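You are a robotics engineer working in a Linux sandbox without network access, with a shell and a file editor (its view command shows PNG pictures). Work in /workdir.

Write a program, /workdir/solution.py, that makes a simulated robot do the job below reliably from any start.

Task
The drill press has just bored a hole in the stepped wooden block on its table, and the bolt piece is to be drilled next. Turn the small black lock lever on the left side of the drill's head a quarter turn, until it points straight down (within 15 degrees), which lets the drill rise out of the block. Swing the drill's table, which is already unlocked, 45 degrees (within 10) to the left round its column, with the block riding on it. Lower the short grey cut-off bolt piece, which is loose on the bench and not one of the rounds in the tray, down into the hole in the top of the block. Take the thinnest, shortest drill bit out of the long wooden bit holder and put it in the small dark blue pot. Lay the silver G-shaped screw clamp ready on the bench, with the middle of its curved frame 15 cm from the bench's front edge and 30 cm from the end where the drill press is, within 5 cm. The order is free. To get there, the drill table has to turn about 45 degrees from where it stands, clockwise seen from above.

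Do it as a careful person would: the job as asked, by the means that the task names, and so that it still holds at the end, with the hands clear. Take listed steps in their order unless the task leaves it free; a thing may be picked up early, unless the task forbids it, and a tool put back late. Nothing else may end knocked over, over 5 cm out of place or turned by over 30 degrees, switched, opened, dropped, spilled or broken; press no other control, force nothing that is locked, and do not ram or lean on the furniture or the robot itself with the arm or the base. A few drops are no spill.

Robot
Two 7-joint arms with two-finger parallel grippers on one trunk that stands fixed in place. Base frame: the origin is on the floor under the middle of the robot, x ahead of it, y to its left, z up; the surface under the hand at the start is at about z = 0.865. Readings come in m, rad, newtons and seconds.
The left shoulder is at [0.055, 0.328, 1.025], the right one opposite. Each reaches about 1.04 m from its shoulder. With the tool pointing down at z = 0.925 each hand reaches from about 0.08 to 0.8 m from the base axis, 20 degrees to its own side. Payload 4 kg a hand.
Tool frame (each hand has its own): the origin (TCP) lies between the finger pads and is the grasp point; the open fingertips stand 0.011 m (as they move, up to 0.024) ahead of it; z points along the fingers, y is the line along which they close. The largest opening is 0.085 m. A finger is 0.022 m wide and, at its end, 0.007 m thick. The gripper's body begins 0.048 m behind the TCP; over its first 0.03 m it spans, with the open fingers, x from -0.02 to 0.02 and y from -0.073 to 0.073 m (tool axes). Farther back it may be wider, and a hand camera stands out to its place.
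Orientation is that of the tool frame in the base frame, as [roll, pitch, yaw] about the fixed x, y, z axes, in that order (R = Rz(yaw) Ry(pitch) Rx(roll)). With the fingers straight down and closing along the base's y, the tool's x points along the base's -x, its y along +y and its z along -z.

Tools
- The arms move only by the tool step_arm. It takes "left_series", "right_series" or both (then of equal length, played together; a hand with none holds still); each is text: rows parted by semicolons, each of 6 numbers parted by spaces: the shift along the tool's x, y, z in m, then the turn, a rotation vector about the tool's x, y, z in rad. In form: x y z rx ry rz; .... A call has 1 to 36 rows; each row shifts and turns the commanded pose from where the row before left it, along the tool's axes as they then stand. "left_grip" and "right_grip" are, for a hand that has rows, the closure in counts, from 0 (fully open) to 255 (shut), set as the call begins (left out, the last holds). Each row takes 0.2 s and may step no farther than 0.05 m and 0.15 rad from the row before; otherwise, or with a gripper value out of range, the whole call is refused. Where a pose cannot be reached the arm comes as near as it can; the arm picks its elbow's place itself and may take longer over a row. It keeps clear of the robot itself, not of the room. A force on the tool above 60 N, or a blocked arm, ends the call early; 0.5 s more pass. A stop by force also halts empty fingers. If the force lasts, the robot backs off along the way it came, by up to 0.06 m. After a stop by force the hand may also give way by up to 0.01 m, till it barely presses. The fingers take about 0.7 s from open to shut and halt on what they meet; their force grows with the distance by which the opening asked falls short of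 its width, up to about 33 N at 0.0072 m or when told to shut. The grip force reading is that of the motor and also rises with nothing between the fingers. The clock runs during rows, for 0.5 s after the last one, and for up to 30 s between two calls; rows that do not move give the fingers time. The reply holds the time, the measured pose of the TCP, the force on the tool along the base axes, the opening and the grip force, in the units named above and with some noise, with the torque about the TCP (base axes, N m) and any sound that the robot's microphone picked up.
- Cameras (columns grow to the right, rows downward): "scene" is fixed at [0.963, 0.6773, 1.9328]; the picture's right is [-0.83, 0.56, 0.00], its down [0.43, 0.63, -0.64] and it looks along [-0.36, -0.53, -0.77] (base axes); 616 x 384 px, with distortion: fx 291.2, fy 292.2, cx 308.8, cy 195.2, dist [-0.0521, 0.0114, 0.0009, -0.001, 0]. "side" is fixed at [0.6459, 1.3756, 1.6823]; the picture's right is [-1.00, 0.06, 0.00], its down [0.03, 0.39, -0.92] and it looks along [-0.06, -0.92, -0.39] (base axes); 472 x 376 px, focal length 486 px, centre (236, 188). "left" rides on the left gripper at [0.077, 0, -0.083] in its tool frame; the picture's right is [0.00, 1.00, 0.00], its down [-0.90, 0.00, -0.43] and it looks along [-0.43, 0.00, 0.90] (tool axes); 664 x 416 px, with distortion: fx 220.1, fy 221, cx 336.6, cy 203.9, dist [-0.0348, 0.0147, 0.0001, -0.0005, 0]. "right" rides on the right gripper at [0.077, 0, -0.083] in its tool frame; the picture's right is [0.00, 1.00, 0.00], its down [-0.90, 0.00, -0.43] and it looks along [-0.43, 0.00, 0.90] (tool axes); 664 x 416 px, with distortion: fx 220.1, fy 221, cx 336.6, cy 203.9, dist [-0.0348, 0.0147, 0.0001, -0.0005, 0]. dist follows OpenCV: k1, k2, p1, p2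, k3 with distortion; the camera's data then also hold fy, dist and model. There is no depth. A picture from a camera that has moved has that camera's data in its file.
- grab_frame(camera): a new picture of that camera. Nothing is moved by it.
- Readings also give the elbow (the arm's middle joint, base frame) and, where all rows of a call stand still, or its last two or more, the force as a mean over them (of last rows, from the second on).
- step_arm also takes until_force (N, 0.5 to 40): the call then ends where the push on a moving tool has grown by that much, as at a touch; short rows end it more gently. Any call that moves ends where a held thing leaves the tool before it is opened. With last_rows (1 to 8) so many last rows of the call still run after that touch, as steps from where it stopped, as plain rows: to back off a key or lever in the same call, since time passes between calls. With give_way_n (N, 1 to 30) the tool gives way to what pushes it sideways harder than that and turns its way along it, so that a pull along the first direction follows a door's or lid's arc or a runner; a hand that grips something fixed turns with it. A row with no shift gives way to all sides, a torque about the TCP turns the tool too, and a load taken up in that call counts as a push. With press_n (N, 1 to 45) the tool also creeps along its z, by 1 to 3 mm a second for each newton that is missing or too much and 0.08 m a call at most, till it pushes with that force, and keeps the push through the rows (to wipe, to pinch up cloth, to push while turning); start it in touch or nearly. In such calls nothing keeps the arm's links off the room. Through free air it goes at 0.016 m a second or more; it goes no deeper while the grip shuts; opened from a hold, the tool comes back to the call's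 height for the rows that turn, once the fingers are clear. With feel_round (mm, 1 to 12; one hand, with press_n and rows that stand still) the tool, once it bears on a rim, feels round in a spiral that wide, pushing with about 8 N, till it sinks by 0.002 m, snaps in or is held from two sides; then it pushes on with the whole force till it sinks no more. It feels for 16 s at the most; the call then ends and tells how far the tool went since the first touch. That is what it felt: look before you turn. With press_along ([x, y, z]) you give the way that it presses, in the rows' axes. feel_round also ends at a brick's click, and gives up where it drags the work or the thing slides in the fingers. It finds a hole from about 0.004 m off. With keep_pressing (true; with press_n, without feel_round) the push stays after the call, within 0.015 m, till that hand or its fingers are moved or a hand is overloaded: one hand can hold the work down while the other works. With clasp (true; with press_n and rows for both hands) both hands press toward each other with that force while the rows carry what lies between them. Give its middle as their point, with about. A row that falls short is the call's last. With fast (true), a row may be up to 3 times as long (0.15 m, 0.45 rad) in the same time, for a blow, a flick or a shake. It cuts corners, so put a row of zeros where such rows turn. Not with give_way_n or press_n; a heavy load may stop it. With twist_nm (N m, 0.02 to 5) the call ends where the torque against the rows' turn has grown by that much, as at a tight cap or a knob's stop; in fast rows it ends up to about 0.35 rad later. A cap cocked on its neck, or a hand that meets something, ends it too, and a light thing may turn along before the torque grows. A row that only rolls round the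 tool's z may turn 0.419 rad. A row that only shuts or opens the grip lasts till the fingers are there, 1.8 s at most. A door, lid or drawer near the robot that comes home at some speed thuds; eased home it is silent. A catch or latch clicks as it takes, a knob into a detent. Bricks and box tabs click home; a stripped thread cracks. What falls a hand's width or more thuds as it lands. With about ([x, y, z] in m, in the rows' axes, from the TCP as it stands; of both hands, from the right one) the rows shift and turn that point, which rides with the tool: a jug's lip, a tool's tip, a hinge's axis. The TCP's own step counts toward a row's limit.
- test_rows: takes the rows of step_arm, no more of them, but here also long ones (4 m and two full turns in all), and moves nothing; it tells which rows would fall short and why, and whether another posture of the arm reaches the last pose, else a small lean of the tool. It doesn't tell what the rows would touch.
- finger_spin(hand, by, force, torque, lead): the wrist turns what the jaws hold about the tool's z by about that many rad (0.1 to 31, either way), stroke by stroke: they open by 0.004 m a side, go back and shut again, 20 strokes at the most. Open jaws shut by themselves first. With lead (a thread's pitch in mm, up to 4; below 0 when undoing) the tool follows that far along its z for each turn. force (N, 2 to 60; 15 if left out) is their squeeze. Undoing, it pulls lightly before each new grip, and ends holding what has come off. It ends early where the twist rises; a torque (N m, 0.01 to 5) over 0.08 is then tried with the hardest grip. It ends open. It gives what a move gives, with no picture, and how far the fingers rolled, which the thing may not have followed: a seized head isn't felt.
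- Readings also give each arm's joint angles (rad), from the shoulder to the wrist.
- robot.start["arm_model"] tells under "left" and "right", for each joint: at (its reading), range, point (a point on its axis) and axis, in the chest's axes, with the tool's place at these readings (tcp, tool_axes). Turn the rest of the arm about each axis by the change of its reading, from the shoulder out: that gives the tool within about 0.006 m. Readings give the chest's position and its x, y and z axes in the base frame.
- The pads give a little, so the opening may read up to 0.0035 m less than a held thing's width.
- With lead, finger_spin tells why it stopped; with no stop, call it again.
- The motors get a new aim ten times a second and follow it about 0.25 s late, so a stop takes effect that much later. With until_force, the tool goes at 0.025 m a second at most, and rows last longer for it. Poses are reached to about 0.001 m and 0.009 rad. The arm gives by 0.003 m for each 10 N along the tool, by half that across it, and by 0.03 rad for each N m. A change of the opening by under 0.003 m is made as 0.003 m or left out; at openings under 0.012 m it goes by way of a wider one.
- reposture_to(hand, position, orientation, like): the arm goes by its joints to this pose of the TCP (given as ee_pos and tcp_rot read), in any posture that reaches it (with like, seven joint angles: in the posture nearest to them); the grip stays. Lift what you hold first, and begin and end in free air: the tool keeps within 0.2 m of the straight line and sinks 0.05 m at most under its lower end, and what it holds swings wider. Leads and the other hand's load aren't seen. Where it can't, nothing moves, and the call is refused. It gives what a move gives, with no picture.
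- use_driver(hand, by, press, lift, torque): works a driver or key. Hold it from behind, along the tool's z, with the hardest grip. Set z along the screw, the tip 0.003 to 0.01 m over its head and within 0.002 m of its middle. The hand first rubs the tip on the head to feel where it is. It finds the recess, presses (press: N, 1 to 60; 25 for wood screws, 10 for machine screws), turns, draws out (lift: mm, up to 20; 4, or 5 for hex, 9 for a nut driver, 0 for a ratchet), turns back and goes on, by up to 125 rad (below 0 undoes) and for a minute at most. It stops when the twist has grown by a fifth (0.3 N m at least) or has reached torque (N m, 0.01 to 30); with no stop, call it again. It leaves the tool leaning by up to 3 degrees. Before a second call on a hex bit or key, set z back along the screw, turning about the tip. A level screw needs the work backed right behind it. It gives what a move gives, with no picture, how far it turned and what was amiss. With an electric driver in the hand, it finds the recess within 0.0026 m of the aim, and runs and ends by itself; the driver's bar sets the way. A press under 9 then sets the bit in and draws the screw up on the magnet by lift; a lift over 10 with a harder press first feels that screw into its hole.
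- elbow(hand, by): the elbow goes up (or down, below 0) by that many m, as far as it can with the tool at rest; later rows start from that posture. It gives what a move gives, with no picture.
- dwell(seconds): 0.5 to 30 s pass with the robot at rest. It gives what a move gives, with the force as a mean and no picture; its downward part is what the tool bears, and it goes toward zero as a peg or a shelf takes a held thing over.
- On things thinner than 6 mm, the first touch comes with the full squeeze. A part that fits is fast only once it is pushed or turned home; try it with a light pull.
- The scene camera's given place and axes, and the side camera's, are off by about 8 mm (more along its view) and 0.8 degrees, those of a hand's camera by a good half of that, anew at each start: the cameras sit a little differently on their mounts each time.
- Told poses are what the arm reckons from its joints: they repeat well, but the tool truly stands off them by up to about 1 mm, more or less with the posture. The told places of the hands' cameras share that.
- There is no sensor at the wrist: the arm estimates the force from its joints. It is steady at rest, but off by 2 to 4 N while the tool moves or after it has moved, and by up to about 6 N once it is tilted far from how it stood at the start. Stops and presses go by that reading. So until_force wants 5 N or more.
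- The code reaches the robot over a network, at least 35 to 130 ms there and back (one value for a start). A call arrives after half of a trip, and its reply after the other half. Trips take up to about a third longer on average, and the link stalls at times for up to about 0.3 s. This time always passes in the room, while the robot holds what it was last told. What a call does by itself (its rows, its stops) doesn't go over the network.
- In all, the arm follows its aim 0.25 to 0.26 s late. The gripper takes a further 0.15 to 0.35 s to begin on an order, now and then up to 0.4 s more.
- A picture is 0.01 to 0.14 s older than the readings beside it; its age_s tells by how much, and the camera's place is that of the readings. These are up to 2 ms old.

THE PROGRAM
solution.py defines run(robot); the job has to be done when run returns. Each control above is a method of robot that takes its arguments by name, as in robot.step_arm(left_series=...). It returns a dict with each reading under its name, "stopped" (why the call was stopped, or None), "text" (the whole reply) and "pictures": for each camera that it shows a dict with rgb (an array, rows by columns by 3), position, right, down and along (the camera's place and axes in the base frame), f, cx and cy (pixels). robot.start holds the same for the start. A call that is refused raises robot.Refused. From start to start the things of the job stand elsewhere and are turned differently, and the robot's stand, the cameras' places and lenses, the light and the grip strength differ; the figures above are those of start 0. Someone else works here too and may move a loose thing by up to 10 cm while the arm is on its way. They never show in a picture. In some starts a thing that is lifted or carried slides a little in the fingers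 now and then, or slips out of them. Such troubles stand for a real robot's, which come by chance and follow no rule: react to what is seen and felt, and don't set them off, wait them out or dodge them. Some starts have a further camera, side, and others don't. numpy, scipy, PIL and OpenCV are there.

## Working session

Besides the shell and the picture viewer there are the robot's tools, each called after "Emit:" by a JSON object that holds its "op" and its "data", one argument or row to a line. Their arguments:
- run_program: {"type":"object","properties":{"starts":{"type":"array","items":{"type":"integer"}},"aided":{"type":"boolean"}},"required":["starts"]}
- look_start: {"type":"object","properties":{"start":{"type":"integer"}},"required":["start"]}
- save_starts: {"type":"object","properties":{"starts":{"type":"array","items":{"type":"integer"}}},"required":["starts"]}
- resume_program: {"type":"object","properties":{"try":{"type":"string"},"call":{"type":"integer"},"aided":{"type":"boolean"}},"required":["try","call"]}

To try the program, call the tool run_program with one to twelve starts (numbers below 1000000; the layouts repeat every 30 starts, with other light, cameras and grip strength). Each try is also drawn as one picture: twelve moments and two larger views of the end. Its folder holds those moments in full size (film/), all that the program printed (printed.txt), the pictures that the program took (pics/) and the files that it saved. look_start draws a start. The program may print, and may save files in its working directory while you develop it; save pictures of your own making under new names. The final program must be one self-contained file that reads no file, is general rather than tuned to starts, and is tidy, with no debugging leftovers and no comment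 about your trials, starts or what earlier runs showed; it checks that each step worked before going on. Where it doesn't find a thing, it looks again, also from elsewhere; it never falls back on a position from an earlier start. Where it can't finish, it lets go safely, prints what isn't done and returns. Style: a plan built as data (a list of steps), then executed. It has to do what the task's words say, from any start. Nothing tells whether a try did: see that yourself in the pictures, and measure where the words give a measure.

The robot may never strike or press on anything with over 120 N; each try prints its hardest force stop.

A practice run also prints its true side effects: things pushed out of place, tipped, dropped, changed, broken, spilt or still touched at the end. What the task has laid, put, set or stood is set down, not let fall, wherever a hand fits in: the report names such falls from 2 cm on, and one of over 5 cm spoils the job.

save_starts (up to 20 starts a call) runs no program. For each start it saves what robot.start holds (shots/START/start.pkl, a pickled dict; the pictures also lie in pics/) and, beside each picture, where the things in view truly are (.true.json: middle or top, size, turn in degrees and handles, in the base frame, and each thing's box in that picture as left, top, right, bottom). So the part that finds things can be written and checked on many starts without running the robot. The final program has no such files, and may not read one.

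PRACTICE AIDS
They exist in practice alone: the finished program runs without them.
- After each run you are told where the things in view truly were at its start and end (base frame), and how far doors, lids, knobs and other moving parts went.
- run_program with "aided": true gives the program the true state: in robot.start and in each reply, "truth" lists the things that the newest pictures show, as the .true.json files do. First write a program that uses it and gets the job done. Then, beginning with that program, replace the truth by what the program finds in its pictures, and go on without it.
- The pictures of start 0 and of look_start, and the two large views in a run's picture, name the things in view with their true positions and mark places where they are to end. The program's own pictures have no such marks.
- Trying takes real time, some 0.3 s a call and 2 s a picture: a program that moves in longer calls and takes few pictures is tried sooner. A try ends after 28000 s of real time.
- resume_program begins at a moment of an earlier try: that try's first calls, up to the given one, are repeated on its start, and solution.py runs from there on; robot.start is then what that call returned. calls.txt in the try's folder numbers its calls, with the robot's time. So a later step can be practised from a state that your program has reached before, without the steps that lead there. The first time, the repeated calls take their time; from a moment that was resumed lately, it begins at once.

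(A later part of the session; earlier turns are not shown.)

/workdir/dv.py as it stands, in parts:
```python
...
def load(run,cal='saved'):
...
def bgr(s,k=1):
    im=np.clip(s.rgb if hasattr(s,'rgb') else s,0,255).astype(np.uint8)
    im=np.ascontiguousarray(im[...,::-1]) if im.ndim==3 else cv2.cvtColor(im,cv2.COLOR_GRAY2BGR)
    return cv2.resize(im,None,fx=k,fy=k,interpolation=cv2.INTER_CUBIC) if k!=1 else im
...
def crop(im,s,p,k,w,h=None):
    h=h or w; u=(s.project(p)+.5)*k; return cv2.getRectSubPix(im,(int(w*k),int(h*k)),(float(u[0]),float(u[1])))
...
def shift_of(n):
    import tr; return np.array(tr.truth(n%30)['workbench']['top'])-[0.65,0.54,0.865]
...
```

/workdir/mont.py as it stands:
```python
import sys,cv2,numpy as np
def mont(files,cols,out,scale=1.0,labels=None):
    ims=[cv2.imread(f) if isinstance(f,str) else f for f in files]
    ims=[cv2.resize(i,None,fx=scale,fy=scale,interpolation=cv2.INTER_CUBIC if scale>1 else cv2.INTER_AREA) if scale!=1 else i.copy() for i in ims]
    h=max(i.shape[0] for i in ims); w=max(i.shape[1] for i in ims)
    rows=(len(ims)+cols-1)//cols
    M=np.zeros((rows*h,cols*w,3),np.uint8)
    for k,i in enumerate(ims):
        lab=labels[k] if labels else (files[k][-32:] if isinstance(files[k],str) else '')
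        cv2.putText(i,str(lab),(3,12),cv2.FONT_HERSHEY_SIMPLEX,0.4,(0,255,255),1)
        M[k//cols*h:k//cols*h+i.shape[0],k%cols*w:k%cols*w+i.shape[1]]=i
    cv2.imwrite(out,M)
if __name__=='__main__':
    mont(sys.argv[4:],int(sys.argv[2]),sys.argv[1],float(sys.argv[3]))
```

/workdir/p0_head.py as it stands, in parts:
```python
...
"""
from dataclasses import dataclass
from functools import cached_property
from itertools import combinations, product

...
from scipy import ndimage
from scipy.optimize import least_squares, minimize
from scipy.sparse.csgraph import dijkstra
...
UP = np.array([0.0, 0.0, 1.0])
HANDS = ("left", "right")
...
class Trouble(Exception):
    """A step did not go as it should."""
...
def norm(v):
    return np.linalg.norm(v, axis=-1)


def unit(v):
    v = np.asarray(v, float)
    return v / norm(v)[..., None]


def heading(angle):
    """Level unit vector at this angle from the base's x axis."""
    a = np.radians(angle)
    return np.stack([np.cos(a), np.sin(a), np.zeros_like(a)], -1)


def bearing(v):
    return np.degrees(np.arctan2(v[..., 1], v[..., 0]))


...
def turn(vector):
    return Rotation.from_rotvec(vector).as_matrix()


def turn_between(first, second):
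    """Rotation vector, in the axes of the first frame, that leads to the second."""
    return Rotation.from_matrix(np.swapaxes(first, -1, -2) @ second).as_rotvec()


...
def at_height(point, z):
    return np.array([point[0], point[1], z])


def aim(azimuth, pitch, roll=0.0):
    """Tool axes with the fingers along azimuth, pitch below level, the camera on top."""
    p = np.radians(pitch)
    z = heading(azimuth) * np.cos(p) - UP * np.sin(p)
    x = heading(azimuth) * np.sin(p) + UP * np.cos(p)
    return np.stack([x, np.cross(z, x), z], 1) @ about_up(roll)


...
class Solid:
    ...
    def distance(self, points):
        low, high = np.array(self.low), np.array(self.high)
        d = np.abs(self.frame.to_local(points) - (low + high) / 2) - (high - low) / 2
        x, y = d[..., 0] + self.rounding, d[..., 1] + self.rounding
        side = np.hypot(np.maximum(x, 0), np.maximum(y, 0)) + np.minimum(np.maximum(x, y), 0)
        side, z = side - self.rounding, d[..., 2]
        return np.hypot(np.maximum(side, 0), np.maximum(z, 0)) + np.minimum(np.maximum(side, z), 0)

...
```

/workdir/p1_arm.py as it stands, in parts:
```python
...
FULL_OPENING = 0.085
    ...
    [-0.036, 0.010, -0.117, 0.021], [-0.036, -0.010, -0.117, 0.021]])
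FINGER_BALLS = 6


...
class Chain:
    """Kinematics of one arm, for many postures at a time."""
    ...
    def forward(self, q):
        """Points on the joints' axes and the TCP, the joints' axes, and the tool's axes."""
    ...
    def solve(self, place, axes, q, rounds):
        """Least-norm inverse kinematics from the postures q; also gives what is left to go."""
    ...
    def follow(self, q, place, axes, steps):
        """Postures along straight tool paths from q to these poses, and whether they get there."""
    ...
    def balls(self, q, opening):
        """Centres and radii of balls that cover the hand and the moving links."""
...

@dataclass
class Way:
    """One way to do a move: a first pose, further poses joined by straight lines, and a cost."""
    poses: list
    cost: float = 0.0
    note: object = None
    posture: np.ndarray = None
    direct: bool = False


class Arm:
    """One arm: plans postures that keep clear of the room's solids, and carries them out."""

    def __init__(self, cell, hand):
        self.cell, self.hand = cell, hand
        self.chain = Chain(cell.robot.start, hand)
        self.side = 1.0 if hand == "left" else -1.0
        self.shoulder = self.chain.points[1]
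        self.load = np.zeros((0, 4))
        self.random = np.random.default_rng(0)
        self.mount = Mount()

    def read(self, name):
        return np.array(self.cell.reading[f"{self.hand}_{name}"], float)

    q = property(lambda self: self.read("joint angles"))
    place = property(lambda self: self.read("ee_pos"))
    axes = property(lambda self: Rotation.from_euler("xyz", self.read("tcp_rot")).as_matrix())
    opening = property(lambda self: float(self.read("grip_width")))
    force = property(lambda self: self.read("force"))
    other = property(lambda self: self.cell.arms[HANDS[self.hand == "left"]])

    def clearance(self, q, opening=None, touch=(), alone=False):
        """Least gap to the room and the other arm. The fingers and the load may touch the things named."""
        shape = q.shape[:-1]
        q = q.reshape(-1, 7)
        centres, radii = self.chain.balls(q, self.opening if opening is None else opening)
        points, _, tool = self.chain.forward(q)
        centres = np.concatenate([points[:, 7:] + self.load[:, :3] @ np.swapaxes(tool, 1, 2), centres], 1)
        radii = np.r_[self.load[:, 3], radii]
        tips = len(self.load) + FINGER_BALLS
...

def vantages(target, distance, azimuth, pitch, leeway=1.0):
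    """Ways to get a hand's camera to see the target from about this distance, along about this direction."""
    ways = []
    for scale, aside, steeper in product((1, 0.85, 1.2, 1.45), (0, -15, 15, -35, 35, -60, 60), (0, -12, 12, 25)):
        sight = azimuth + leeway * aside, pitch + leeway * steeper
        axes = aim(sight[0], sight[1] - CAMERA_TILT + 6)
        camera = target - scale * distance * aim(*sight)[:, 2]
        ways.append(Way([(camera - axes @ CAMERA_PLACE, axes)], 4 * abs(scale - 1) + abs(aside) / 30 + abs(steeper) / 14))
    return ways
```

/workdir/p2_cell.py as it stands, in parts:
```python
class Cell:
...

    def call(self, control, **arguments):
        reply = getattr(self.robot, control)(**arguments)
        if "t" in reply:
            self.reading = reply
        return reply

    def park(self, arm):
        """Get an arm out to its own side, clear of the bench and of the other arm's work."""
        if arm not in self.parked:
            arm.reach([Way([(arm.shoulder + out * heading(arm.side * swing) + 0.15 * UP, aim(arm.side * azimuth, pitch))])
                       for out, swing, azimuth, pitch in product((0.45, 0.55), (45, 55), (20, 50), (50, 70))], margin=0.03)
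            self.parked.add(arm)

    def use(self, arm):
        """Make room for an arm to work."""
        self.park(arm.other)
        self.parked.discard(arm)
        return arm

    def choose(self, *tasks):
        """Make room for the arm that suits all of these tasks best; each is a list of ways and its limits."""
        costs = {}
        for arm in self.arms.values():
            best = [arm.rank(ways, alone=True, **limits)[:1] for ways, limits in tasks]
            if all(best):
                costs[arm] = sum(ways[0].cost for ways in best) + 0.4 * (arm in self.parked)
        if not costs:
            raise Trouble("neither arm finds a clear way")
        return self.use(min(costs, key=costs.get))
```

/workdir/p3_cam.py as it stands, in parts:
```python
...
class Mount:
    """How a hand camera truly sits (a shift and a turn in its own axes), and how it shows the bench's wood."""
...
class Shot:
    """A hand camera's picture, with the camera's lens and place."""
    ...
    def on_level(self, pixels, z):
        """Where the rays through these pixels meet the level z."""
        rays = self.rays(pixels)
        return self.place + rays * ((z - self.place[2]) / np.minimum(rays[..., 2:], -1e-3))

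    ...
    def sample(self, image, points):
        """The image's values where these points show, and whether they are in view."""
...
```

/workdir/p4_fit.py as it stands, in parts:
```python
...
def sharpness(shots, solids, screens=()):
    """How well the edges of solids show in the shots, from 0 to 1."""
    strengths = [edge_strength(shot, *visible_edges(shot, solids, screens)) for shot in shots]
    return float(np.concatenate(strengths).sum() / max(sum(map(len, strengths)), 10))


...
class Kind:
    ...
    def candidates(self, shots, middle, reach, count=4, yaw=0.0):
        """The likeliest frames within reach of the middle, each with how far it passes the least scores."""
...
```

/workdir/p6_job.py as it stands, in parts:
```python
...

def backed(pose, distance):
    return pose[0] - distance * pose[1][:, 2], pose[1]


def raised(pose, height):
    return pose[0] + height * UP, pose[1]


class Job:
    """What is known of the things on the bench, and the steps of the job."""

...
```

```bash
cd /workdir && show(){ echo "## $1"; awk -v a=$2 -v b=$3 '{n=substr($1,2)+0; if(n>=a&&n<=b) print}' runs/015_start$1/log.txt | grep -v -E "HELD|  fit |note (block|table)" | cut -c1-170; }; show 4 156 170;  show 5 61 62; show 5 128 138; show 6 79 84; show 6 117 131; grep -h -E "sightings (pot|bolt) n=9|note (pot|bolt)" runs/015_start[1-6]/log.txt | awk 'substr($1,2)+0<36' | cut -c1-140
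```

```text
## 4
[157 323s] step l [0.9042 0.2916 1.0033] F [-1.1  0.  -0.2] w 0.0029 f34   
[160 325s] look move_bit
[160 325s]   rank l 156 ways NONE cpu0.5
[160 325s]   rank l 52 ways cost 4.12 direct False az -180 p 20 cpu0.2
[161 329s] repo l [0.8408 0.355  1.2367] F [-0.4  1.2  0. ] w 0.0029 f35   
[163 332s] repo l [ 0.8823 -0.1266  1.215 ] F [-1.5  0.1 -0.2] w 0.0029 f35   
[165 332s]   rank l 52 ways cost 2.60 direct True az -180 p 20 cpu0.2
[166 336s] step l [ 0.9139 -0.067   0.996 ] F [-1.8  2.2 -2. ] w 0.0029 f36   
[169 337s] look move_bit/close_in
[169 337s]   sightings pot n=1 -0.18@[ 1.017 -0.07 ] cpu0.1
[169 337s]   rank l 112 ways cost 1.15 direct True az 179 p 36 cpu0.1
[170 340s] step l [ 0.8499 -0.0636  0.9973] F [-1.3  0.7 -0.2] w 0.0029 f35   
## 5
[61 142s] look measure_table/see_table
[61 142s] ===== clear
[61 142s]   rank r 48 ways NONE cpu0.3
[61 142s]   rank l 48 ways NONE cpu0.3
[61 142s]   rank r 48 ways NONE cpu0.3
[61 142s] TROUBLE neither arm finds a clear way
[61 142s] ===== swing_table
[61 142s]   rank l 16 ways NONE cpu0.1
[61 142s]   rank r 16 ways cost 2.66 direct False az 159 p 35 cpu1.0
[61 142s]   rank l 16 ways cost 0.40 direct True az -130 p 70 cpu0.2
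[62 153s] step l [0.4439 0.7172 1.1777] F [-0.3 -1.   1.1] w 0.0850 f0   
## 5
[129 276s] look move_bit/views_of
[129 276s]   rank l 112 ways cost 0.27 direct True az 153 p 48 cpu0.2
[130 280s] step l [0.8211 0.2919 0.9485] F [2.7 1.7 3.2] w 0.0850 f0   
[132 281s] look move_bit/views_of
[132 281s] ===== move_clamp
[132 281s]   rank l 6 ways cost 0.73 direct True az 90 p 75 cpu0.2
[132 281s]   rank l 6 ways cost 0.64 direct True az 90 p 90 cpu0.2
[132 281s]   rank r 6 ways cost 0.80 direct True az -90 p 75 cpu0.1
[132 281s]   rank r 6 ways cost 0.46 direct True az -90 p 90 cpu0.3
[133 284s] step l [0.8224 0.2926 0.9489] F [0.7 0.6 2.1] w 0.0503 f0 {'left_grip': 105}  
[133 284s]   rank l 6 ways cost 0.73 direct True az 90 p 75 cpu0.2
[134 287s] step l [0.64   0.0633 1.    ] F [-0.8  0.3  1.9] w 0.0503 f0   
[136 288s] look move_clamp/close_in
[136 288s]   sightings clamp n=1 0.10@[0.603 0.052] cpu0.2
[136 288s]   note clamp [0.6034 0.052  0.865 ] 0.8 0 err [1.4 7. ] true [0.602 0.045 0.877] yaw -90.0 tilt 0 cpu0.0
[137 290s] step l [0.6425 0.0403 0.9074] F [-3.9  6.8 21.7] w 0.0530 f6   
[137 290s]   MOVED clamp [0.602 0.045 0.877] -> [0.592 0.116 0.879] tilt 3 yaw -72.0
[137 290s] TROUBLE the left hand fell short of a pose (out of reach)
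[137 290s] ===== clamp_is_laid
[137 290s] ===== clear_hands
[137 290s]   rank l 16 ways cost 0.30 direct True az -130 p 70 cpu0.2
[138 296s] step l [0.4413 0.715  1.1589] F [1.2 0.4 0.4] w 0.0503 f0   
[138 296s]   MOVED clamp [0.592 0.116 0.879] -> [0.582 0.148 0.877] tilt 0 yaw -69.0
[138 296s] TROUBLE the left hand fell short of a pose (out of reach)
## 6
[79 186s] look swing_table/push_table/see_table
[79 186s]   rank r 112 ways cost 1.75 direct True az 126 p 53 cpu0.2
[80 189s] step r [ 0.6438 -0.118   1.0824] F [ 1.6  0.7 -0.2] w 0.0852 f0   
[82 190s] look swing_table/push_table/see_table
[82 190s] ===== table_is_swung
[82 190s] ===== insert_bolt
[82 190s]   rank l 48 ways cost 0.93 direct True az 150 p 62 cpu0.4
[82 190s]   rank l 24 ways cost 0.29 direct True az 120 p 50 cpu0.1
[82 190s]   rank r 48 ways cost 0.99 direct True az 165 p 50 cpu0.3
[82 190s]   rank r 24 ways cost 0.98 direct True az 135 p 50 cpu0.2
[82 190s]   rank r 16 ways cost 1.25 direct False az 130 p 50 cpu0.1
[83 198s] repo r [0.6165 0.0102 1.3713] F [ 2.5  0.7 -0.1] w 0.0852 f0   
[84 204s] repo r [ 0.5877 -0.1572  1.413 ] F [ 1.8  2.6 -1. ] w 0.0860 f0  stopped (right hand): the arm was blocked (hand on something outside); the commanded pose is no
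[84 204s] TROUBLE the right arm was stopped: stopped (right hand): the arm was blocked (hand on something outside); the commanded pose is now the measured one
[84 204s] ===== move_bit
[84 204s]   rank l 112 ways cost 1.19 direct True az -180 p 42 cpu0.2
[84 204s]   rank r 112 ways cost 5.09 direct False az -145 p 18 cpu0.1
[84 204s]   rank r 16 ways cost 1.01 direct False az 130 p 70 cpu0.2
## 6
[118 264s] look move_bit
[118 264s]   rank l 156 ways cost 0.14 direct True az -150 p 42 cpu1.8
[118 264s]   rank l 156 ways cost 0.14 direct True az -150 p 42 cpu1.8
[119 272s] step l [0.8041 0.7899 1.0045] F [ 1.8 -0.4 -0.8] w 0.0028 f28   
[122 274s] look move_bit/close_in
[122 274s]   sightings pot n=1 0.17@[0.852 0.823] cpu0.1
[122 274s]   note pot [0.8524 0.8229 0.865 ] 0.0 0 err [-181.6  688.9] true [1.034 0.134 0.89 ] yaw 57.0 tilt 0 cpu0.0
[123 277s] step l [0.8449 0.8179 0.9934] F [2.1 0.2 0.7] w 0.0028 f28   
[125 278s] step l [0.8446 0.8179 0.9919] F [1.4 0.5 0.5] w 0.0028 f28 {'until_force': 6} stopped in row 4 (left hand): the force on the tool changed by as much as was ask
[128 279s] look move_bit
[129 282s] step l [0.8446 0.8182 0.9919] F [ 1.  -0.2  0.3] w 0.0160 f0 {'left_grip': 207}  
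[130 283s] step l [0.8454 0.8175 1.0217] F [2.8 0.3 1.1] w 0.0160 f0   {'heard': 'thud'}
[130 283s]   MOVED bit [0.854 0.82  0.962] -> [0.932 0.774 0.875] tilt 88 yaw 44.0
[131 284s] step l [0.8437 0.8178 1.0623] F [ 0.9 -1.3 -0.7] w 0.0160 f0   {'left hand out of reach, approached as far as the arm can': 'row 2 (row 2: joint 4 at its end (
[131 284s]   MOVED bit [0.932 0.774 0.875] -> [0.929 0.777 0.866] tilt 90 yaw 43.0
[131 284s] TROUBLE the left hand fell short of a pose (out of reach)
[131 284s] ===== move_clamp
[131 284s]   rank l 6 ways cost 0.40 direct True az 89 p 90 cpu0.3
[131 284s]   rank l 6 ways cost 0.39 direct True az 89 p 90 cpu0.2
[131 284s]   rank r 6 ways cost 1.31 direct False az -91 p 75 cpu0.1
[131 284s]   rank r 6 ways cost 0.28 direct True az -91 p 90 cpu0.3
[29 52s]   sightings pot n=9 0.27@[ 0.867 -0.108] 0.09@[0.903 0.668] 0.06@[0.9   0.704] cpu2.5
[29 52s]   note pot [ 0.8666 -0.1082  0.865 ] 0.0 0 err [-0.4  1.8] true [ 0.867 -0.11   0.89 ] yaw -57.0 tilt 0 cpu0.0
[29 52s]   sightings bolt n=9 0.21@[ 0.39  -0.284] -0.06@[0.558 0.034] -0.09@[0.559 0.106] cpu2.3
[29 52s]   note bolt [ 0.3901 -0.284   0.865 ] 0.0 0  cpu0.0
[30 51s]   sightings pot n=9 0.16@[1.004 0.133] 0.14@[1.004 0.133] 0.09@[0.851 0.817] cpu2.4
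[30 51s]   note pot [1.0038 0.1326 0.865 ] 0.0 0 err [0.8 1.6] true [1.003 0.131 0.89 ] yaw -140.0 tilt 0 cpu0.0
[30 51s]   sightings bolt n=9 0.07@[ 0.278 -0.091] -0.09@[0.515 0.183] -0.09@[0.511 0.255] cpu2.4
[30 51s]   note bolt [ 0.2782 -0.0905  0.865 ] 0.0 0 err [1.2 1.5] true [ 0.277 -0.092  0.878] yaw -39.0 tilt 0 cpu0.0
[29 52s]   sightings pot n=9 0.15@[1.013 0.079] 0.12@[0.854 0.719] 0.08@[0.854 0.746] cpu2.3
[29 52s]   note pot [1.0133 0.0789 0.865 ] 0.0 0 err [-1.7  0.9] true [1.015 0.078 0.89 ] yaw 41.0 tilt 0 cpu0.0
[29 52s]   sightings bolt n=9 0.07@[ 0.431 -0.235] -0.07@[0.51  0.155] -0.08@[0.513 0.082] cpu2.3
[29 52s]   note bolt [ 0.4312 -0.2353  0.865 ] 0.0 0 err [0.2 1.7] true [ 0.431 -0.237  0.878] yaw -132.0 tilt 0 cpu0.0
[28 46s]   sightings pot n=9 0.22@[ 0.979 -0.066] 0.14@[0.853 0.619] 0.14@[ 0.978 -0.066] cpu2.5
[28 46s]   note pot [ 0.9785 -0.0659  0.865 ] 0.0 0 err [-1.5  0.1] true [ 0.98  -0.066  0.89 ] yaw 177.0 tilt 0 cpu0.0
[28 46s]   sightings bolt n=9 0.20@[ 0.493 -0.113] -0.02@[ 0.509 -0.018] -0.04@[0.508 0.055] cpu2.5
[28 46s]   note bolt [ 0.4929 -0.113   0.865 ] 0.0 0 err [-2.1  1. ] true [ 0.495 -0.114  0.878] yaw -68.0 tilt 0 cpu0.0
[29 50s]   sightings pot n=9 0.24@[0.885 0.263] 0.07@[0.901 0.709] 0.06@[0.9   0.666] cpu2.4
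[29 50s]   note pot [0.8854 0.2627 0.865 ] 0.0 0 err [1.4 3.7] true [0.884 0.259 0.89 ] yaw 27.0 tilt 0 cpu0.0
[29 50s]   sightings bolt n=9 -0.11@[0.561 0.106] -0.13@[ 0.515 -0.114] -0.14@[0.866 0.656] cpu2.3
[29 50s]   note bolt [0.5606 0.1059 0.865 ] 0.0 0  cpu0.0
[30 51s]   sightings pot n=9 0.10@[0.853 0.839] 0.10@[1.034 0.132] 0.09@[1.034 0.132] cpu2.3
[30 51s]   note pot [0.8531 0.8395 0.865 ] 0.0 0 err [-180.9  705.5] true [1.034 0.134 0.89 ] yaw 57.0 tilt 0 cpu0.0
[30 51s]   sightings bolt n=9 0.16@[0.45  0.115] -0.05@[0.512 0.181] -0.06@[0.508 0.252] cpu2.1
[30 51s]   note bolt [0.4497 0.115  0.865 ] 0.0 0 err [-1.3 -1. ] true [0.451 0.116 0.878] yaw 17.0 tilt 0 cpu0.0
```

```bash
cd /workdir && ls runs/015_start6/film | head -20; cat > t11.py <<'E'
from dv import *
S=load('015_start6'); T={int(s.tag.split()[0]):s for s in S}; print([(k,s.tag.split('/')[-1]) for k,s in T.items() if k>84])
ims=[bgr(s) for s in S if 'seek' in s.tag and 'move_bit' in s.tag]+[bgr(T[122])]
fs=sorted(glob.glob('runs/015_start6/film/*'))
ims+= [cv2.resize(cv2.imread(fs[7]),(664,416))]
mont(ims,2,'v/a.png')
E
python3 t11.py
```

```text
00_0s.png
01_20s.png
02_38s.png
03_50s.png
04_97s.png
05_123s.png
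06_150s.png
07_178s.png
08_215s.png
09_240s.png
10_292s.png
11_336s.png
[(92, 'views_of'), (95, 'views_of'), (98, 'see_holder'), (101, 'see_holder'), (105, '105 move_bit'), (108, '108 move_bit'), (112, '112 move_bit'), (118, '118 move_bit'), (122, 'close_in'), (128, '128 move_bit'), (135, 'close_in'), (142, '142 move_clamp'), (157, 'views_of'), (160, 'views_of')]
```

View /workdir/v/a.png

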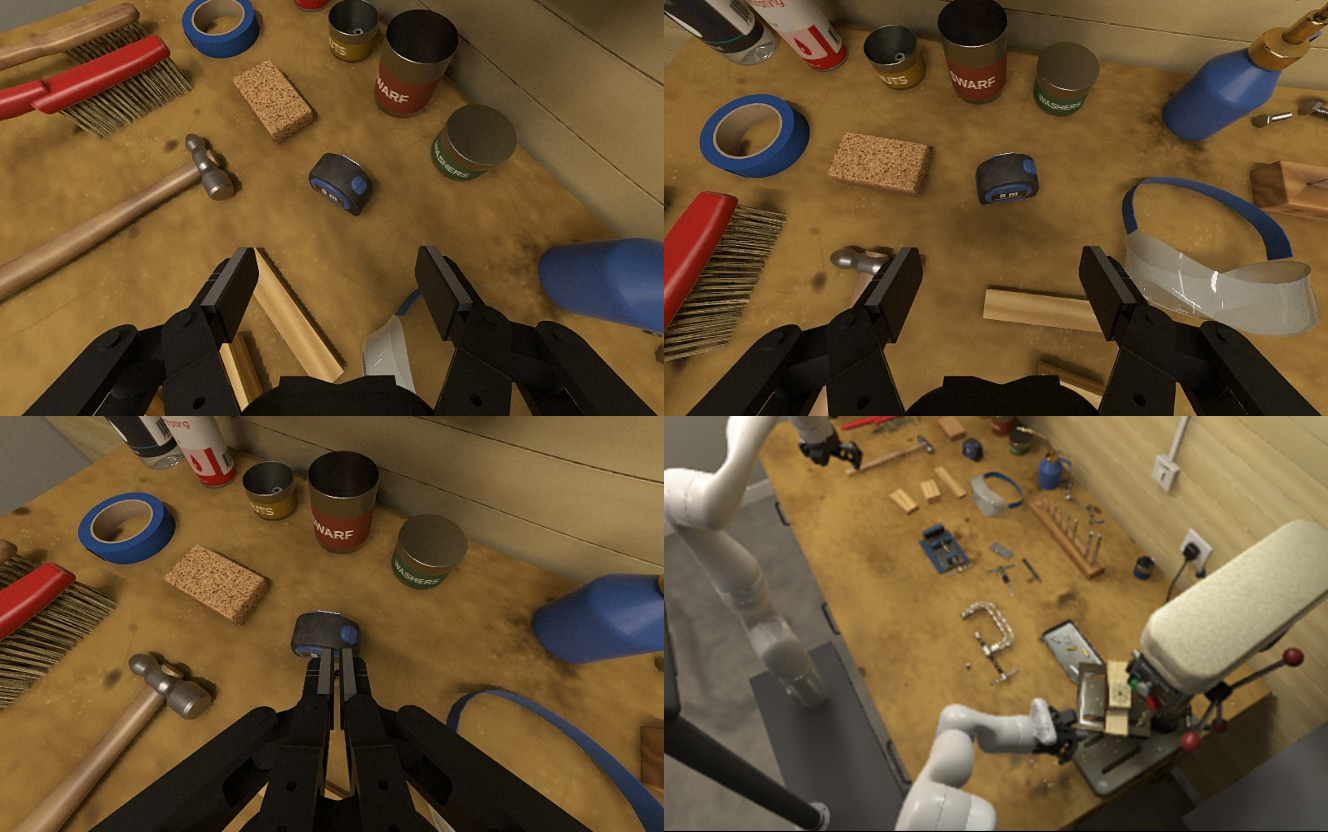

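```bash
cd /workdir && cat > t11.py <<'E'
from dv import *
ims=[]
def add(s,p,w,lab,k=None):
    k=300/w; c=crop(bgr(s,k),s,np.array(p),k,w); c=cv2.resize(c,(300,300)); cv2.putText(c,lab,(5,20),0,0.6,(0,255,0),1); ims.append(c)
S=load('015_start2')
for s in S[-2:]: add(s,(0.287,-0.075,0.87),70,'lying bolt')
for n,p in((1,(0.867,-0.11,0.9)),(5,(0.884,0.259,0.9))):
    S=load('015_start%d'%n)
    for s in [s for s in S if s.tag.endswith('move_bit/views_of')]: add(s,p,100,'bit in pot %d'%n)
for s in sorted(S[:9],key=lambda s:norm(s.place-(0.514,-0.117,0.88)))[:4]: add(s,(0.514,-0.117,0.88),60,'bolt5 %.2f'%norm(s.place-(0.514,-0.117,0.88)))
S=load('015_start6')
for s in [s for s in S[:9] if s.sample(s.light,np.array([1.034,0.134,0.89]))[1]][-2:]: add(s,(1.034,0.134,0.89),70,'pot6')
mont(ims,4,'v/a.png')
E
python3 t11.py; awk '{n=substr($1,2)+0; if(n>=170&&n<=238) print}' runs/015_start4/log.txt | grep -E "HELD|sightings|MOVED" | cut -c1-120 | awk 'NR%3==0'
```

```text
[172 341s]   HELD bit [-19.  -2.  27.] tilt 173 yaw 67.0 w 0.0029
[175 343s]   HELD bit [-18.  -2.  26.] tilt 174 yaw 38.0 w 0.0029
[177 344s]   sightings pot n=2 0.27@[ 0.98  -0.067] -0.07@[ 1.079 -0.175] -0.07@[ 1.079 -0.175] cpu0.7
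[180 353s]   HELD bit [-20.  -2.  28.] tilt 155 yaw 64.0 w 0.0029
[183 354s]   HELD bit [-20.  -2.  28.] tilt 155 yaw 64.0 w 0.0029
[185 355s]   HELD bit [-20.  -3.  29.] tilt 172 yaw 60.0 w 0.0029
[188 359s]   HELD bit [-20.  -1.  28.] tilt 176 yaw 30.0 w 0.0029
[191 360s]   HELD bit [-19.  -1.  28.] tilt 176 yaw 30.0 w 0.0029
[193 366s]   HELD bit [-21.  -2.  29.] tilt 155 yaw 62.0 w 0.0029
[195 367s]   sightings pot n=1 -0.03@[ 0.979 -0.067] cpu0.1
[198 370s]   HELD bit [-20.  -1.  30.] tilt 177 yaw 42.0 w 0.0029
[201 372s]   HELD bit [-21.  -1.  30.] tilt 177 yaw 28.0 w 0.0029
[203 373s]   sightings pot n=2 0.23@[ 0.98  -0.067] -0.03@[ 1.078 -0.177] -0.04@[ 1.078 -0.177] cpu0.5
[206 379s]   HELD bit [-21.  -2.  29.] tilt 154 yaw 58.0 w 0.0029
[208 382s]   HELD bit [-21.  -1.  30.] tilt 177 yaw 38.0 w 0.0029
[211 383s]   HELD bit [-21.  -1.  29.] tilt 177 yaw 38.0 w 0.0029
[214 386s]   HELD bit [-22.  -1.  30.] tilt 177 yaw 24.0 w 0.0029
[216 391s]   HELD bit [-22.  -2.  30.] tilt 153 yaw 55.0 w 0.0029
[219 393s]   HELD bit [-22.  -2.  31.] tilt 153 yaw 55.0 w 0.0029
[221 395s]   HELD bit [-22.  -1.  31.] tilt 178 yaw 34.0 w 0.0029
[224 398s]   HELD bit [-22.  -1.  31.] tilt 178 yaw 20.0 w 0.0029
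[227 399s]   HELD bit [-23.  -1.  30.] tilt 178 yaw 20.0 w 0.0029
[229 407s]   HELD bit [-21.  -1.  31.] tilt 157 yaw 102.0 w 0.0029
[232 416s]   HELD bit [-21.  -1.  31.] tilt 157 yaw 102.0 w 0.0029
[234 420s]   HELD bit [-22.  -1.  31.] tilt 157 yaw 102.0 w 0.0029
[236 423s]   HELD bit [-21.  -1.  31.] tilt 158 yaw 102.0 w 0.0029
```

View /workdir/v/a.png

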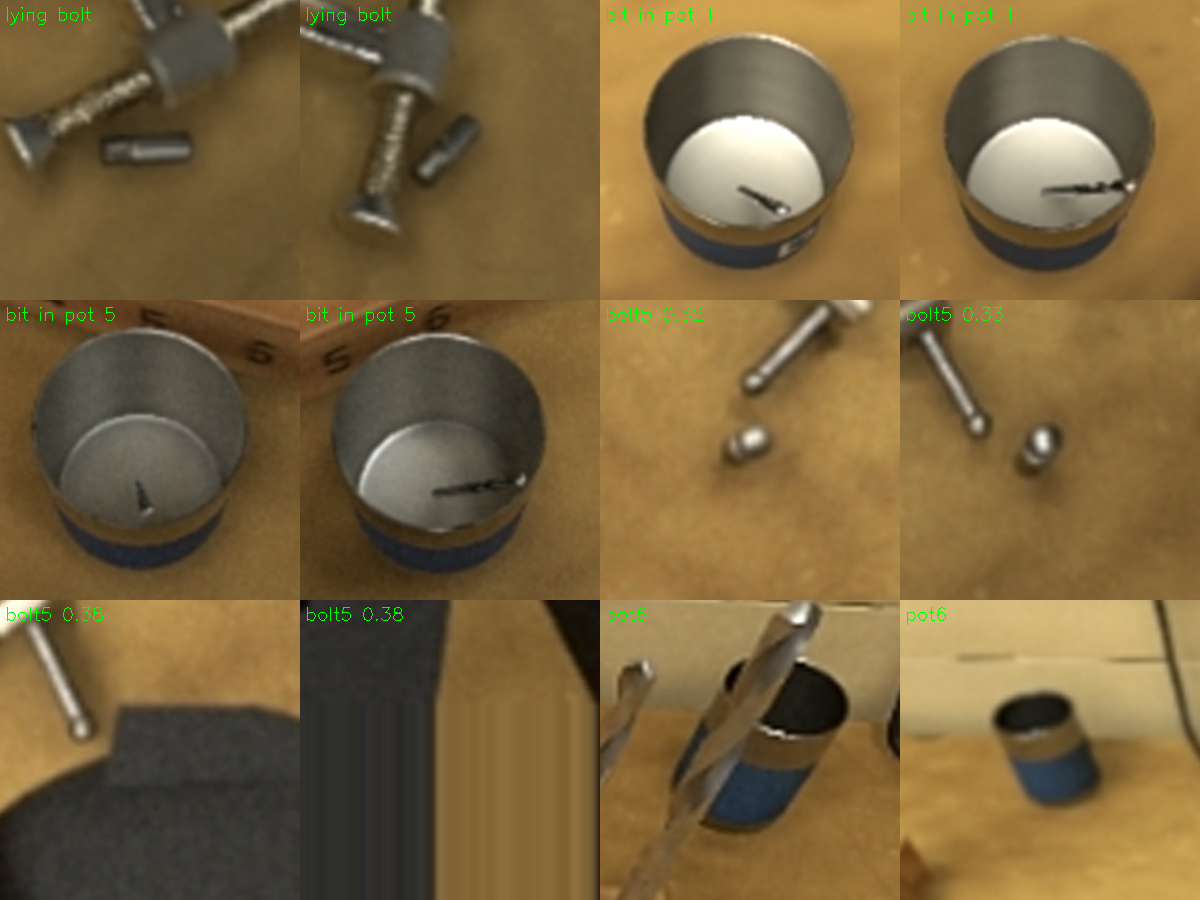

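```bash
cd /workdir && mkdir -p old && cp p*_*.py old/ && python3 - <<'E'
s=open('p1_arm.py').read()
a=s.index('@dataclass\nclass Way:')
s=s[:a]+'''@dataclass
class Way:
    """One way to do a move: a first pose, further poses joined by straight lines, and a cost."""
    poses: list
    cost: float = 0.0
    note: object = None


@dataclass(eq=False)
class Hold:
    """How a thing sits in the fingers. Its foot and the balls that cover it are given in the tool's axes.

    The thing stands as it should when the hand has this pitch. Each of the grasps that give
    this hold is the foot's place, the hand's azimuth and its tilt, in the thing's own frame.
    """
    name: str
    width: float
    foot: np.ndarray
    pitch: float
    balls: np.ndarray
    grasps: list
    cost: float = 0.0

    def pose(self, point, azimuth, tilt=0.0):
        """The tool's pose that has the thing's foot at this point."""
        axes = aim(azimuth, self.pitch + tilt)
        return point - axes @ self.foot, axes


@dataclass
class Limits:
    """The fingers' opening along a way, what they hold, what they and their load may touch, and the least gap."""
    opening: float = None
    touch: tuple = ()
    hold: Hold = None
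    margin: float = 0.004
    alone: bool = False


class Arm:
    """One arm: plans postures that keep clear of the room's solids, and carries them out."""

    def __init__(self, cell, hand):
        self.cell, self.hand = cell, hand
        self.chain = Chain(cell.robot.start, hand)
        self.side = 1.0 if hand == "left" else -1.0
        self.shoulder = self.chain.points[1]
        self.hold = None
        self.random = np.random.default_rng(0)
        self.mount = Mount()

    def read(self, name):
        return np.array(self.cell.reading[f"{self.hand}_{name}"], float)

    q = property(lambda self: self.read("joint angles"))
    place = property(lambda self: self.read("ee_pos"))
    axes = property(lambda self: Rotation.from_euler("xyz", self.read("tcp_rot")).as_matrix())
    opening = property(lambda self: float(self.read("grip_width")))
    other = property(lambda self: self.cell.arms[HANDS[self.hand == "left"]])
    foot = property(lambda self: self.place + self.axes @ self.hold.foot)
    has_slipped = property(lambda self: self.hold is not None and self.opening < self.hold.width / 2)

    def clearance(self, q, limits=Limits()):
        """Least gap between the arm in these postures and the room or the other arm."""
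        shape, q = q.shape[:-1], q.reshape(-1, 7)
        hold = limits.hold or self.hold
        load = hold.balls if hold else np.zeros((0, 4))
        centres, radii = self.chain.balls(q, self.opening if limits.opening is None else limits.opening)
        points, _, tool = self.chain.forward(q)
        centres = np.concatenate([points[:, 7:] + load[:, :3] @ np.swapaxes(tool, 1, 2), centres], 1)
        radii = np.r_[load[:, 3], radii]
        parts = {name: slice(len(load) + FINGER_BALLS, None) for name in limits.touch}
        parts.update({"tools": slice(-LINK_BALLS, None), self.hand: slice(2 - LINK_BALLS)})
        gap = np.full(len(q), 0.1)
        for name, solids in self.cell.room.items():
            part = parts.get(name, slice(None))
            for solid in solids:
                gap = np.minimum(gap, (solid.distance(centres[:, part]) - radii[part]).min(1))
        for centre, radius in () if limits.alone else self.other.body():
            gap = np.minimum(gap, (norm(centres - centre) - radii).min(1) - radius - 0.02)
        return gap.reshape(shape)

    def body(self):
        centres, radii = self.chain.balls(self.q, self.opening)
        return list(zip(centres[0], radii))

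    def strain(self, path):
        """Cost of paths for nearing the joints' ends, a straight wrist or a twisted arm."""
        room = np.minimum(path - self.chain.low, self.chain.high - path)
        room[..., 3] = np.minimum(3 * (path[..., 3] - self.chain.low[3]), 2 * (self.chain.high[3] - path[..., 3]))
        cost = 4 * np.maximum(0.4 - room, 0).sum(-1) + np.maximum(0.25 - np.abs(path[..., 5]), 0)
        cost += 0.08 * (path[..., [0, 2, 4, 6]] ** 2).sum(-1)
        return cost.max(1) + 0.3 * np.abs(np.diff(path, axis=1, prepend=path[:, :1])).max((1, 2))

    def seeds(self, places):
        """Random elbow-up postures that face these places."""
        q = np.array([0, 0.5, 0, 1.6, 0, 0.4, 0]) + self.random.normal(size=(len(places), 7)) * [
            0.4, 0.3, 0.7, 0.2, 0.9, 0.8, 1.0]
        q[:, 0] += np.radians(bearing(places - self.shoulder)) * self.chain.axes[0, 2]
        return np.clip(q, self.chain.low + 0.1, self.chain.high - 0.1)

    def trace(self, q, courses):
        """Postures along straight lines from each of q through its own list of poses, and whether they get there."""
        path, good = np.broadcast_to(q, (len(courses), 7))[:, None], np.ones(len(courses), bool)
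        for poses in zip(*courses):
            places, axes = map(np.array, zip(*poses))
            points, _, tool = self.chain.forward(path[:, -1])
            swings = norm(turn_between(tool, axes))
            length = max(norm(places - points[:, 7]).max() / 0.025, swings.max() / 0.12)
            leg, reached = self.chain.follow(path[:, -1], places, axes, int(min(length, 22)) + 1)
            path, good = np.concatenate([path, leg], 1), good & reached & (swings < 2.7)
        return path, good

    def price(self, q, ways, limits):
        """What it costs to go each way from its own first posture; infinite where it can't be done."""
        path, good = self.trace(q, [way.poses[1:] for way in ways])
        gap = np.full(len(ways), -1.0)
        if good.any():
            gap[good] = self.clearance(path[good], limits).min(1)
        cost = self.strain(path) + 60 * np.maximum(0.025 - gap, 0) + [way.cost for way in ways]
        return np.where(gap > limits.margin, cost, np.inf)

    def rank(self, ways, limits):
        """The best ways that this arm can go, in whatever posture, as triples of cost, way and first posture."""
        tries = int(np.clip(500 // max(len(ways), 1), 5, 40))
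        if not ways:
            return []
        places, axes = (np.repeat(part, tries, 0) for part in zip(*(way.poses[0] for way in ways)))
        q = self.seeds(places)
        q[::tries] = self.q
        q, left = self.chain.solve(places, axes, q, 25)
        which, q = np.flatnonzero(left < 0.001) // tries, q[left < 0.001]
        if not len(q):
            return []
        cost = self.price(q, [ways[k] for k in which], limits) + 0.25 * np.abs(q - self.q).max(1)
        best = {}
        for i in np.argsort(cost)[:np.isfinite(cost).sum()]:
            best.setdefault(which[i], (float(cost[i]), ways[which[i]], q[i]))
        return list(best.values())[:6]

    def detours(self, pose):
        """The pose itself, then poses above it, nearer to the shoulder and back along the fingers."""
        place, axes = pose
        home = unit(at_height(self.shoulder - place, 0))
        return [(place + up * UP + back * home - out * axes[:, 2], axes) for up, back, out in DETOURS]

    def keeps_clear(self, path, margin):
        """Whether paths keep this gap, or near their ends as much of it as they can; also gives their gaps."""
        gap = self.clearance(path)
        tcp = self.chain.forward(path.reshape(-1, 7))[0][:, 7].reshape(len(path), -1, 3)
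        ramps = [gap[:, [end]] + 0.2 * norm(tcp - tcp[:, [end]]) - 0.003 for end in (0, -1)]
        return (gap >= np.minimum(margin, np.minimum(*ramps))).all(1), gap

    def trip(self, ways, limits, detours):
        """The cheapest clear course of straight lines from here into one of the ways: its cost, poses and way."""
        trips = [([leave, enter, way.poses[0]], way) for way in ways for leave, enter in
                 product(self.detours((self.place, self.axes))[:detours], self.detours(way.poses[0])[:detours])]
        lead, good = self.trace(self.q, [course for course, _ in trips])
        trips, lead = [trip for trip, reached in zip(trips, good) if reached], lead[good]
        if not trips:
            return np.inf, None, None
        clear, gap = self.keeps_clear(lead, 0.012)
        length = [norm(np.diff([self.place] + [place for place, _ in course], axis=0)).sum() for course, _ in trips]
        cost = self.price(lead[:, -1], [way for _, way in trips], limits) + 0.3 * self.strain(lead)
        cost += np.array(length) + 40 * np.maximum(np.minimum(gap[:, [0, -1]].min(1), 0.04) - gap.min(1), 0)
        cost[~clear] = np.inf
        return cost.min(), *trips[cost.argmin()]

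    def swing_is_clear(self, first, second):
        """Whether the joints can run straight from one posture to another."""
        parts = np.linspace(0, 1, int(np.abs(second - first).max() / 0.05) + 3)[:, None]
        path = first + parts * (second - first)
        tcp = self.chain.forward(path)[0][:, 7]
        return (norm(tcp - tcp[0] - parts * (tcp[-1] - tcp[0])).max() < 0.16
                and tcp[:, 2].min() > min(tcp[0, 2], tcp[-1, 2]) - 0.035 and self.keeps_clear(path[None], 0.07)[0][0])

    def route(self, goal):
        """Postures that lead from here to the goal by clear swings of the joints, or none."""
        here = self.q
        if self.swing_is_clear(here, goal):
            return [goal]
        parts = self.random.uniform(size=(1200, 1))
        spread = self.random.normal(size=(1200, 7)) * self.random.uniform(0.1, 0.7, (1200, 1))
        stops = np.clip(here + parts * (goal - here) + spread, self.chain.low + 0.2, self.chain.high - 0.2)
        nodes = np.vstack([here, goal, stops[self.clearance(stops) > 0.085][:100]])
        lengths = norm(nodes[:, None] - nodes) + 0.8
        checked = set()
        for _ in range(400):
            before = dijkstra(lengths, indices=1, return_predecessors=True)[1]
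            if before[0] < 0:
                break
            chain = [0]
            while chain[-1] != 1:
                chain.append(before[chain[-1]])
            for a, b in zip(chain, chain[1:]):
                if (a, b) not in checked and not self.swing_is_clear(nodes[a], nodes[b]):
                    lengths[a, b] = lengths[b, a] = 0
                    break
                checked.add((a, b))
            else:
                return list(nodes[chain[1:]])
        return []

    def swing(self, posture):
        """Go to a posture by the joints; False if the robot refuses."""
        points, _, tool = self.chain.forward(posture)
        try:
            reply = self.cell.call("reposture_to", hand=self.hand, position=points[0, 7].tolist(), like=posture.tolist(),
                                   orientation=Rotation.from_matrix(tool[0]).as_euler("xyz").tolist())
        except self.cell.robot.Refused:
            return False
        if reply["stopped"]:
            raise Trouble(f"the {self.hand} arm was stopped: {reply['stopped']}")
        return True

    def reposture(self, ways, limits):
        """Draw back into free air, and there swing the joints to a posture that suits one of the ways."""
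        exits = self.detours((self.place, self.axes))
        path, good = self.trace(self.q, [[pose] for pose in exits])
        clear, gap = self.keeps_clear(path, 0.012)
        self.glide(exits[np.where(good & clear, gap[:, -1], -1).argmax()])
        entries = [Way([pose, *way.poses], way.cost) for way in ways for pose in self.detours(way.poses[0])[1:]]
        postures = [(cost - 30 * self.clearance(q[None])[0], q) for cost, _, q in self.rank(entries, limits)]
        for _, posture in sorted(postures, key=lambda pair: pair[0])[:3]:
            stops = self.route(posture)
            if stops and all(self.swing(stop) for stop in stops):
                return

    def reach(self, ways, limits):
        """Go to the first pose of the best of these ways that can be got to, and give that way."""
        for leeway in (6.0 if self.hold else 2.5, 6.0, 30.0):
            ranked = self.rank(ways, limits)
            if not ranked:
                continue
            best = [way for _, way, _ in ranked]
            for detours, extra in ((1, 1.2), (len(DETOURS), leeway)):
                cost, course, way = self.trip(best, limits, detours)
                if cost < ranked[0][0] + extra:
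                    for pose in course:
                        if pose is course[-1] or norm(pose[0] - self.place) > 0.004:
                            self.glide(pose)
                    return way
            self.reposture(best, limits)
        raise Trouble(f"the {self.hand} arm finds no clear way")

    def step(self, rows, opening=None, **options):
        options[f"{self.hand}_series"] = ";".join(" ".join(f"{v:.5f}" for v in row) for row in rows)
        if opening is not None:
            options[f"{self.hand}_grip"] = int(round(255 * np.clip(1 - opening / FULL_OPENING, 0, 1)))
        return self.cell.call("step_arm", **options)

    def glide(self, *poses, pace=0.035, contact=False, **options):
        """Move the tool in straight lines through the poses, by at most pace in a row; True if nothing stopped it.

        Unless contact is expected, falling short of the last pose is trouble.
        """
        place, axes, rows = self.place, self.axes, []
        for goal, goal_axes in poses:
            swing = turn_between(axes, goal_axes)
            count = int(max(norm(goal - place) / pace, norm(swing) / min(0.13, 5 * pace))) + 1
            rows += [np.r_[(goal - place) @ axes @ turn(swing * k / count), swing] / count for k in range(count)]
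            place, axes = goal, goal_axes
        for first in range(0, len(rows), 36):
            stopped = self.step(rows[first:first + 36], **options)["stopped"]
            if stopped:
                break
        if not contact and (norm(self.place - place) > 0.012 or norm(turn_between(self.axes, axes)) > 0.08):
            raise Trouble(f"the {self.hand} hand fell short of a pose ({stopped or 'out of reach'})")
        return not stopped

    def shift(self, by, **options):
        return self.glide((self.place + by, self.axes), contact=True, **options)

    def feel(self, pose, force, pace=0.004):
        """Move slowly to a pose, or till something is touched; gives how far the tool still is from it."""
        self.glide(pose, pace=pace, contact=True, until_force=force)
        return norm(self.place - pose[0])

    def grip(self, opening):
        """Set the fingers' opening, and give the opening that they come to."""
        if abs(self.opening - opening) > 0.002 or not opening:
            self.step([np.zeros(6)], opening)
        return self.opening

    def look(self):
        """A new picture from this hand's camera."""
        self.cell.call("dwell", seconds=0.5)
        picture = self.cell.call("grab_frame", camera=self.hand)["pictures"][self.hand]
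        shot = Shot(picture, self.mount, (self.place, self.axes), self.opening, self.other.body())
        self.mount.add(shot)
        return shot

    def observe(self, ways):
        self.reach(ways, VIEWING)
        return self.look()


VIEWING = Limits(margin=0.015)


'''+s[s.index('def vantages('):]
s=s.replace('''FINGER_BALLS = 6
''','''FINGER_BALLS, LINK_BALLS = 6, 10
DETOURS = ((0, 0, 0), (0.08, 0, 0), (0.18, 0, 0), (0, 0.12, 0), (0.08, 0.24, 0), (0, 0, 0.1))  # up, home, back
''')
s=s.replace('''        tries = int(np.clip(500 // max(len(ways), 1), 5, 40))
        if not ways:
            return []
''','''        if not ways:
            return []
        tries = int(np.clip(500 // len(ways), 5, 40))
''')
open('p1_arm.py','w').write(s)

s=open('p2_cell.py').read()
a=s.index('    def call(self')
s=s[:a]+'''    def call(self, control, **arguments):
        reply = getattr(self.robot, control)(**arguments)
        if "t" in reply:
            self.reading = reply
        for arm in self.arms.values():
            if arm.has_slipped:
                raise Trouble(f"the {arm.hold.name} slipped out of the fingers")
        return reply

    def park(self, arm):
        """Get an arm out to its own side, clear of the bench and of the other arm's work."""
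        if arm not in self.parked:
            arm.reach([Way([(arm.shoulder + out * heading(arm.side * swing) + 0.15 * UP, aim(arm.side * azimuth, pitch))])
                       for out, swing, azimuth, pitch in product((0.45, 0.55), (45, 55), (-10, 20, 50), (45, 70))],
                      Limits(margin=0.03))
            self.parked.add(arm)

    def use(self, arm):
        """Make room for an arm to work."""
        self.park(arm.other)
        self.parked.discard(arm)
        return arm

    def cheapest(self, plans):
        """The arm and the key of the plan that suit each other best, or None. A plan lists pairs of ways and limits."""
        best, least = None, np.inf
        for (key, plan), arm in product(plans.items(), sorted(self.arms.values(), key=lambda arm: arm in self.parked)):
            cost = 0.6 * (arm in self.parked)
            for ways, limits in plan:
                ranked = arm.rank(ways, replace(limits, alone=True)) if cost + min(way.cost for way in ways) < least else []
                cost += ranked[0][0] if ranked else np.inf
            if cost < least:
                best, least = (arm, key), cost
        return best

    def choose(self, *plan):
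        """Make room for the arm that suits a plan best, and give it."""
        best = self.cheapest({None: plan})
        if not best:
            raise Trouble("neither arm finds a clear way")
        return self.use(best[0])

    def observe(self, *views):
        """A picture from each view that can be got to, by one hand if it can do them all."""
        best = self.cheapest({None: [(ways, VIEWING) for ways in views]})
        shots = []
        for ways in views:
            looker = best or self.cheapest({None: [(ways, VIEWING)]})
            if looker:
                arm = self.use(looker[0])
                arm.grip(FULL_OPENING)
                shots.append(arm.observe(ways))
        return shots
'''
open('p2_cell.py','w').write(s)
s=open('p0_head.py').read()
s=s.replace('from dataclasses import dataclass','from dataclasses import dataclass, replace').replace('import combinations, product','import product').replace('least_squares, minimize','least_squares')
s+='''

def backed(pose, distance):
    """A tool's pose drawn back along its fingers."""
    return pose[0] - distance * pose[1][:, 2], pose[1]


def raised(pose, height):
    return pose[0] + height * UP, pose[1]
'''
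open('p0_head.py','w').write(s)
E
cat > t13.py <<'E'
from dv import *
def wallblue(shots,frame):
    tot=w=0
    for s in shots:
        d=s.place-frame.origin
        wall=frame.origin+POT_RADIUS*heading(bearing(d)+np.linspace(-60,60,9))+np.linspace(0.009,0.027,4)[:,None,None]*UP
        v,seen=s.sample(s.blue,wall); k=max(norm(d[:2])-POT_RADIUS-0.1*d[2],0)/norm(d)**2
        tot+=k*(v*seen).sum(); w+=k*seen.sum()
    return tot/max(w,5)
for n in range(1,7):
    S=load('015_start%d'%n); t=[s.truth for s in S if s.truth and 'dip pot' in s.truth][0]['dip pot']['centre']
    for lab,sh,mid,re in (('survey',S[:9],np.array([0.65,0.34,.865])+shift_of(n),(0.45,0.72)),('close',[s for s in S if s.tag.endswith('move_bit/seek/views_of')][:2],None,0.14)):
        if mid is None: mid=at_height(sh[0].on_level(sh[0].centre+[0,-20],.885),.865)
        c=POT.candidates(sh,mid,re,6)
        print(n,lab,' | '.join('%s%.2f e%.2f b%.2f'%('*' if norm(f.origin[:2]-t[:2])<0.01 else '',v,sharpness(sh,POT.solids(f)),wallblue(sh,f)) for v,f in c[:5]))
E
python3 t13.py
```

```text
1 survey *0.27 e0.69 b0.40 | 0.10 e0.48 b0.21 | 0.07 e0.49 b0.00 | 0.06 e0.45 b0.41 | -0.15 e0.26 b0.00
1 close *0.26 e0.60 b0.23 | 0.12 e0.35 b0.00 | 0.10 e0.48 b0.00 | -0.05 e0.34 b0.00 | -0.15 e0.17 b0.00
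2 survey *0.16 e0.58 b0.51 | 0.07 e0.45 b0.19 | 0.05 e0.44 b0.52 | -0.14 e0.27 b0.01 | -0.17 e0.24 b0.00
2 close *0.21 e0.55 b0.28 | -0.01 e0.40 b0.00 | -0.01 e0.40 b0.00 | -0.12 e0.29 b0.00 | -0.37 e0.07 b0.00
3 survey *0.16 e0.63 b0.50 | 0.10 e0.48 b0.21 | 0.09 e0.47 b0.43 | -0.01 e0.38 b0.69 | -0.19 e0.22 b0.00
3 close *0.27 e0.61 b0.37 | -0.04 e0.41 b0.00 | -0.13 e0.30 b0.00 | -0.13 e0.30 b0.00 | -0.32 e0.12 b0.00
4 survey *0.22 e0.72 b0.59 | 0.14 e0.53 b0.25 | *0.12 e0.72 b0.59 | 0.08 e0.47 b0.45 | 0.04 e0.44 b0.60
4 close *0.27 e0.61 b0.58 | -0.12 e0.29 b0.00 | -0.13 e0.29 b0.00 | -0.34 e0.10 b0.00 | -0.36 e0.08 b0.00
5 survey *0.23 e0.58 b0.62 | 0.07 e0.46 b0.47 | 0.06 e0.45 b0.18 | -0.05 e0.34 b0.00 | -0.23 e0.18 b0.00
5 close *0.24 e0.58 b0.36 | -0.11 e0.26 b0.02 | -0.12 e0.32 b0.37 | -0.16 e0.16 b0.00 | -0.23 e0.15 b0.00
6 survey 0.10 e0.48 b0.36 | *0.10 e0.69 b0.61 | 0.08 e0.46 b0.11 | -0.13 e0.27 b0.00 | -0.20 e0.21 b0.00
6 close 0.01 e0.38 b0.06 | -0.06 e0.34 b0.00 | -0.08 e0.30 b0.00 | -0.15 e0.25 b0.00 | -0.20 e0.18 b0.00
```

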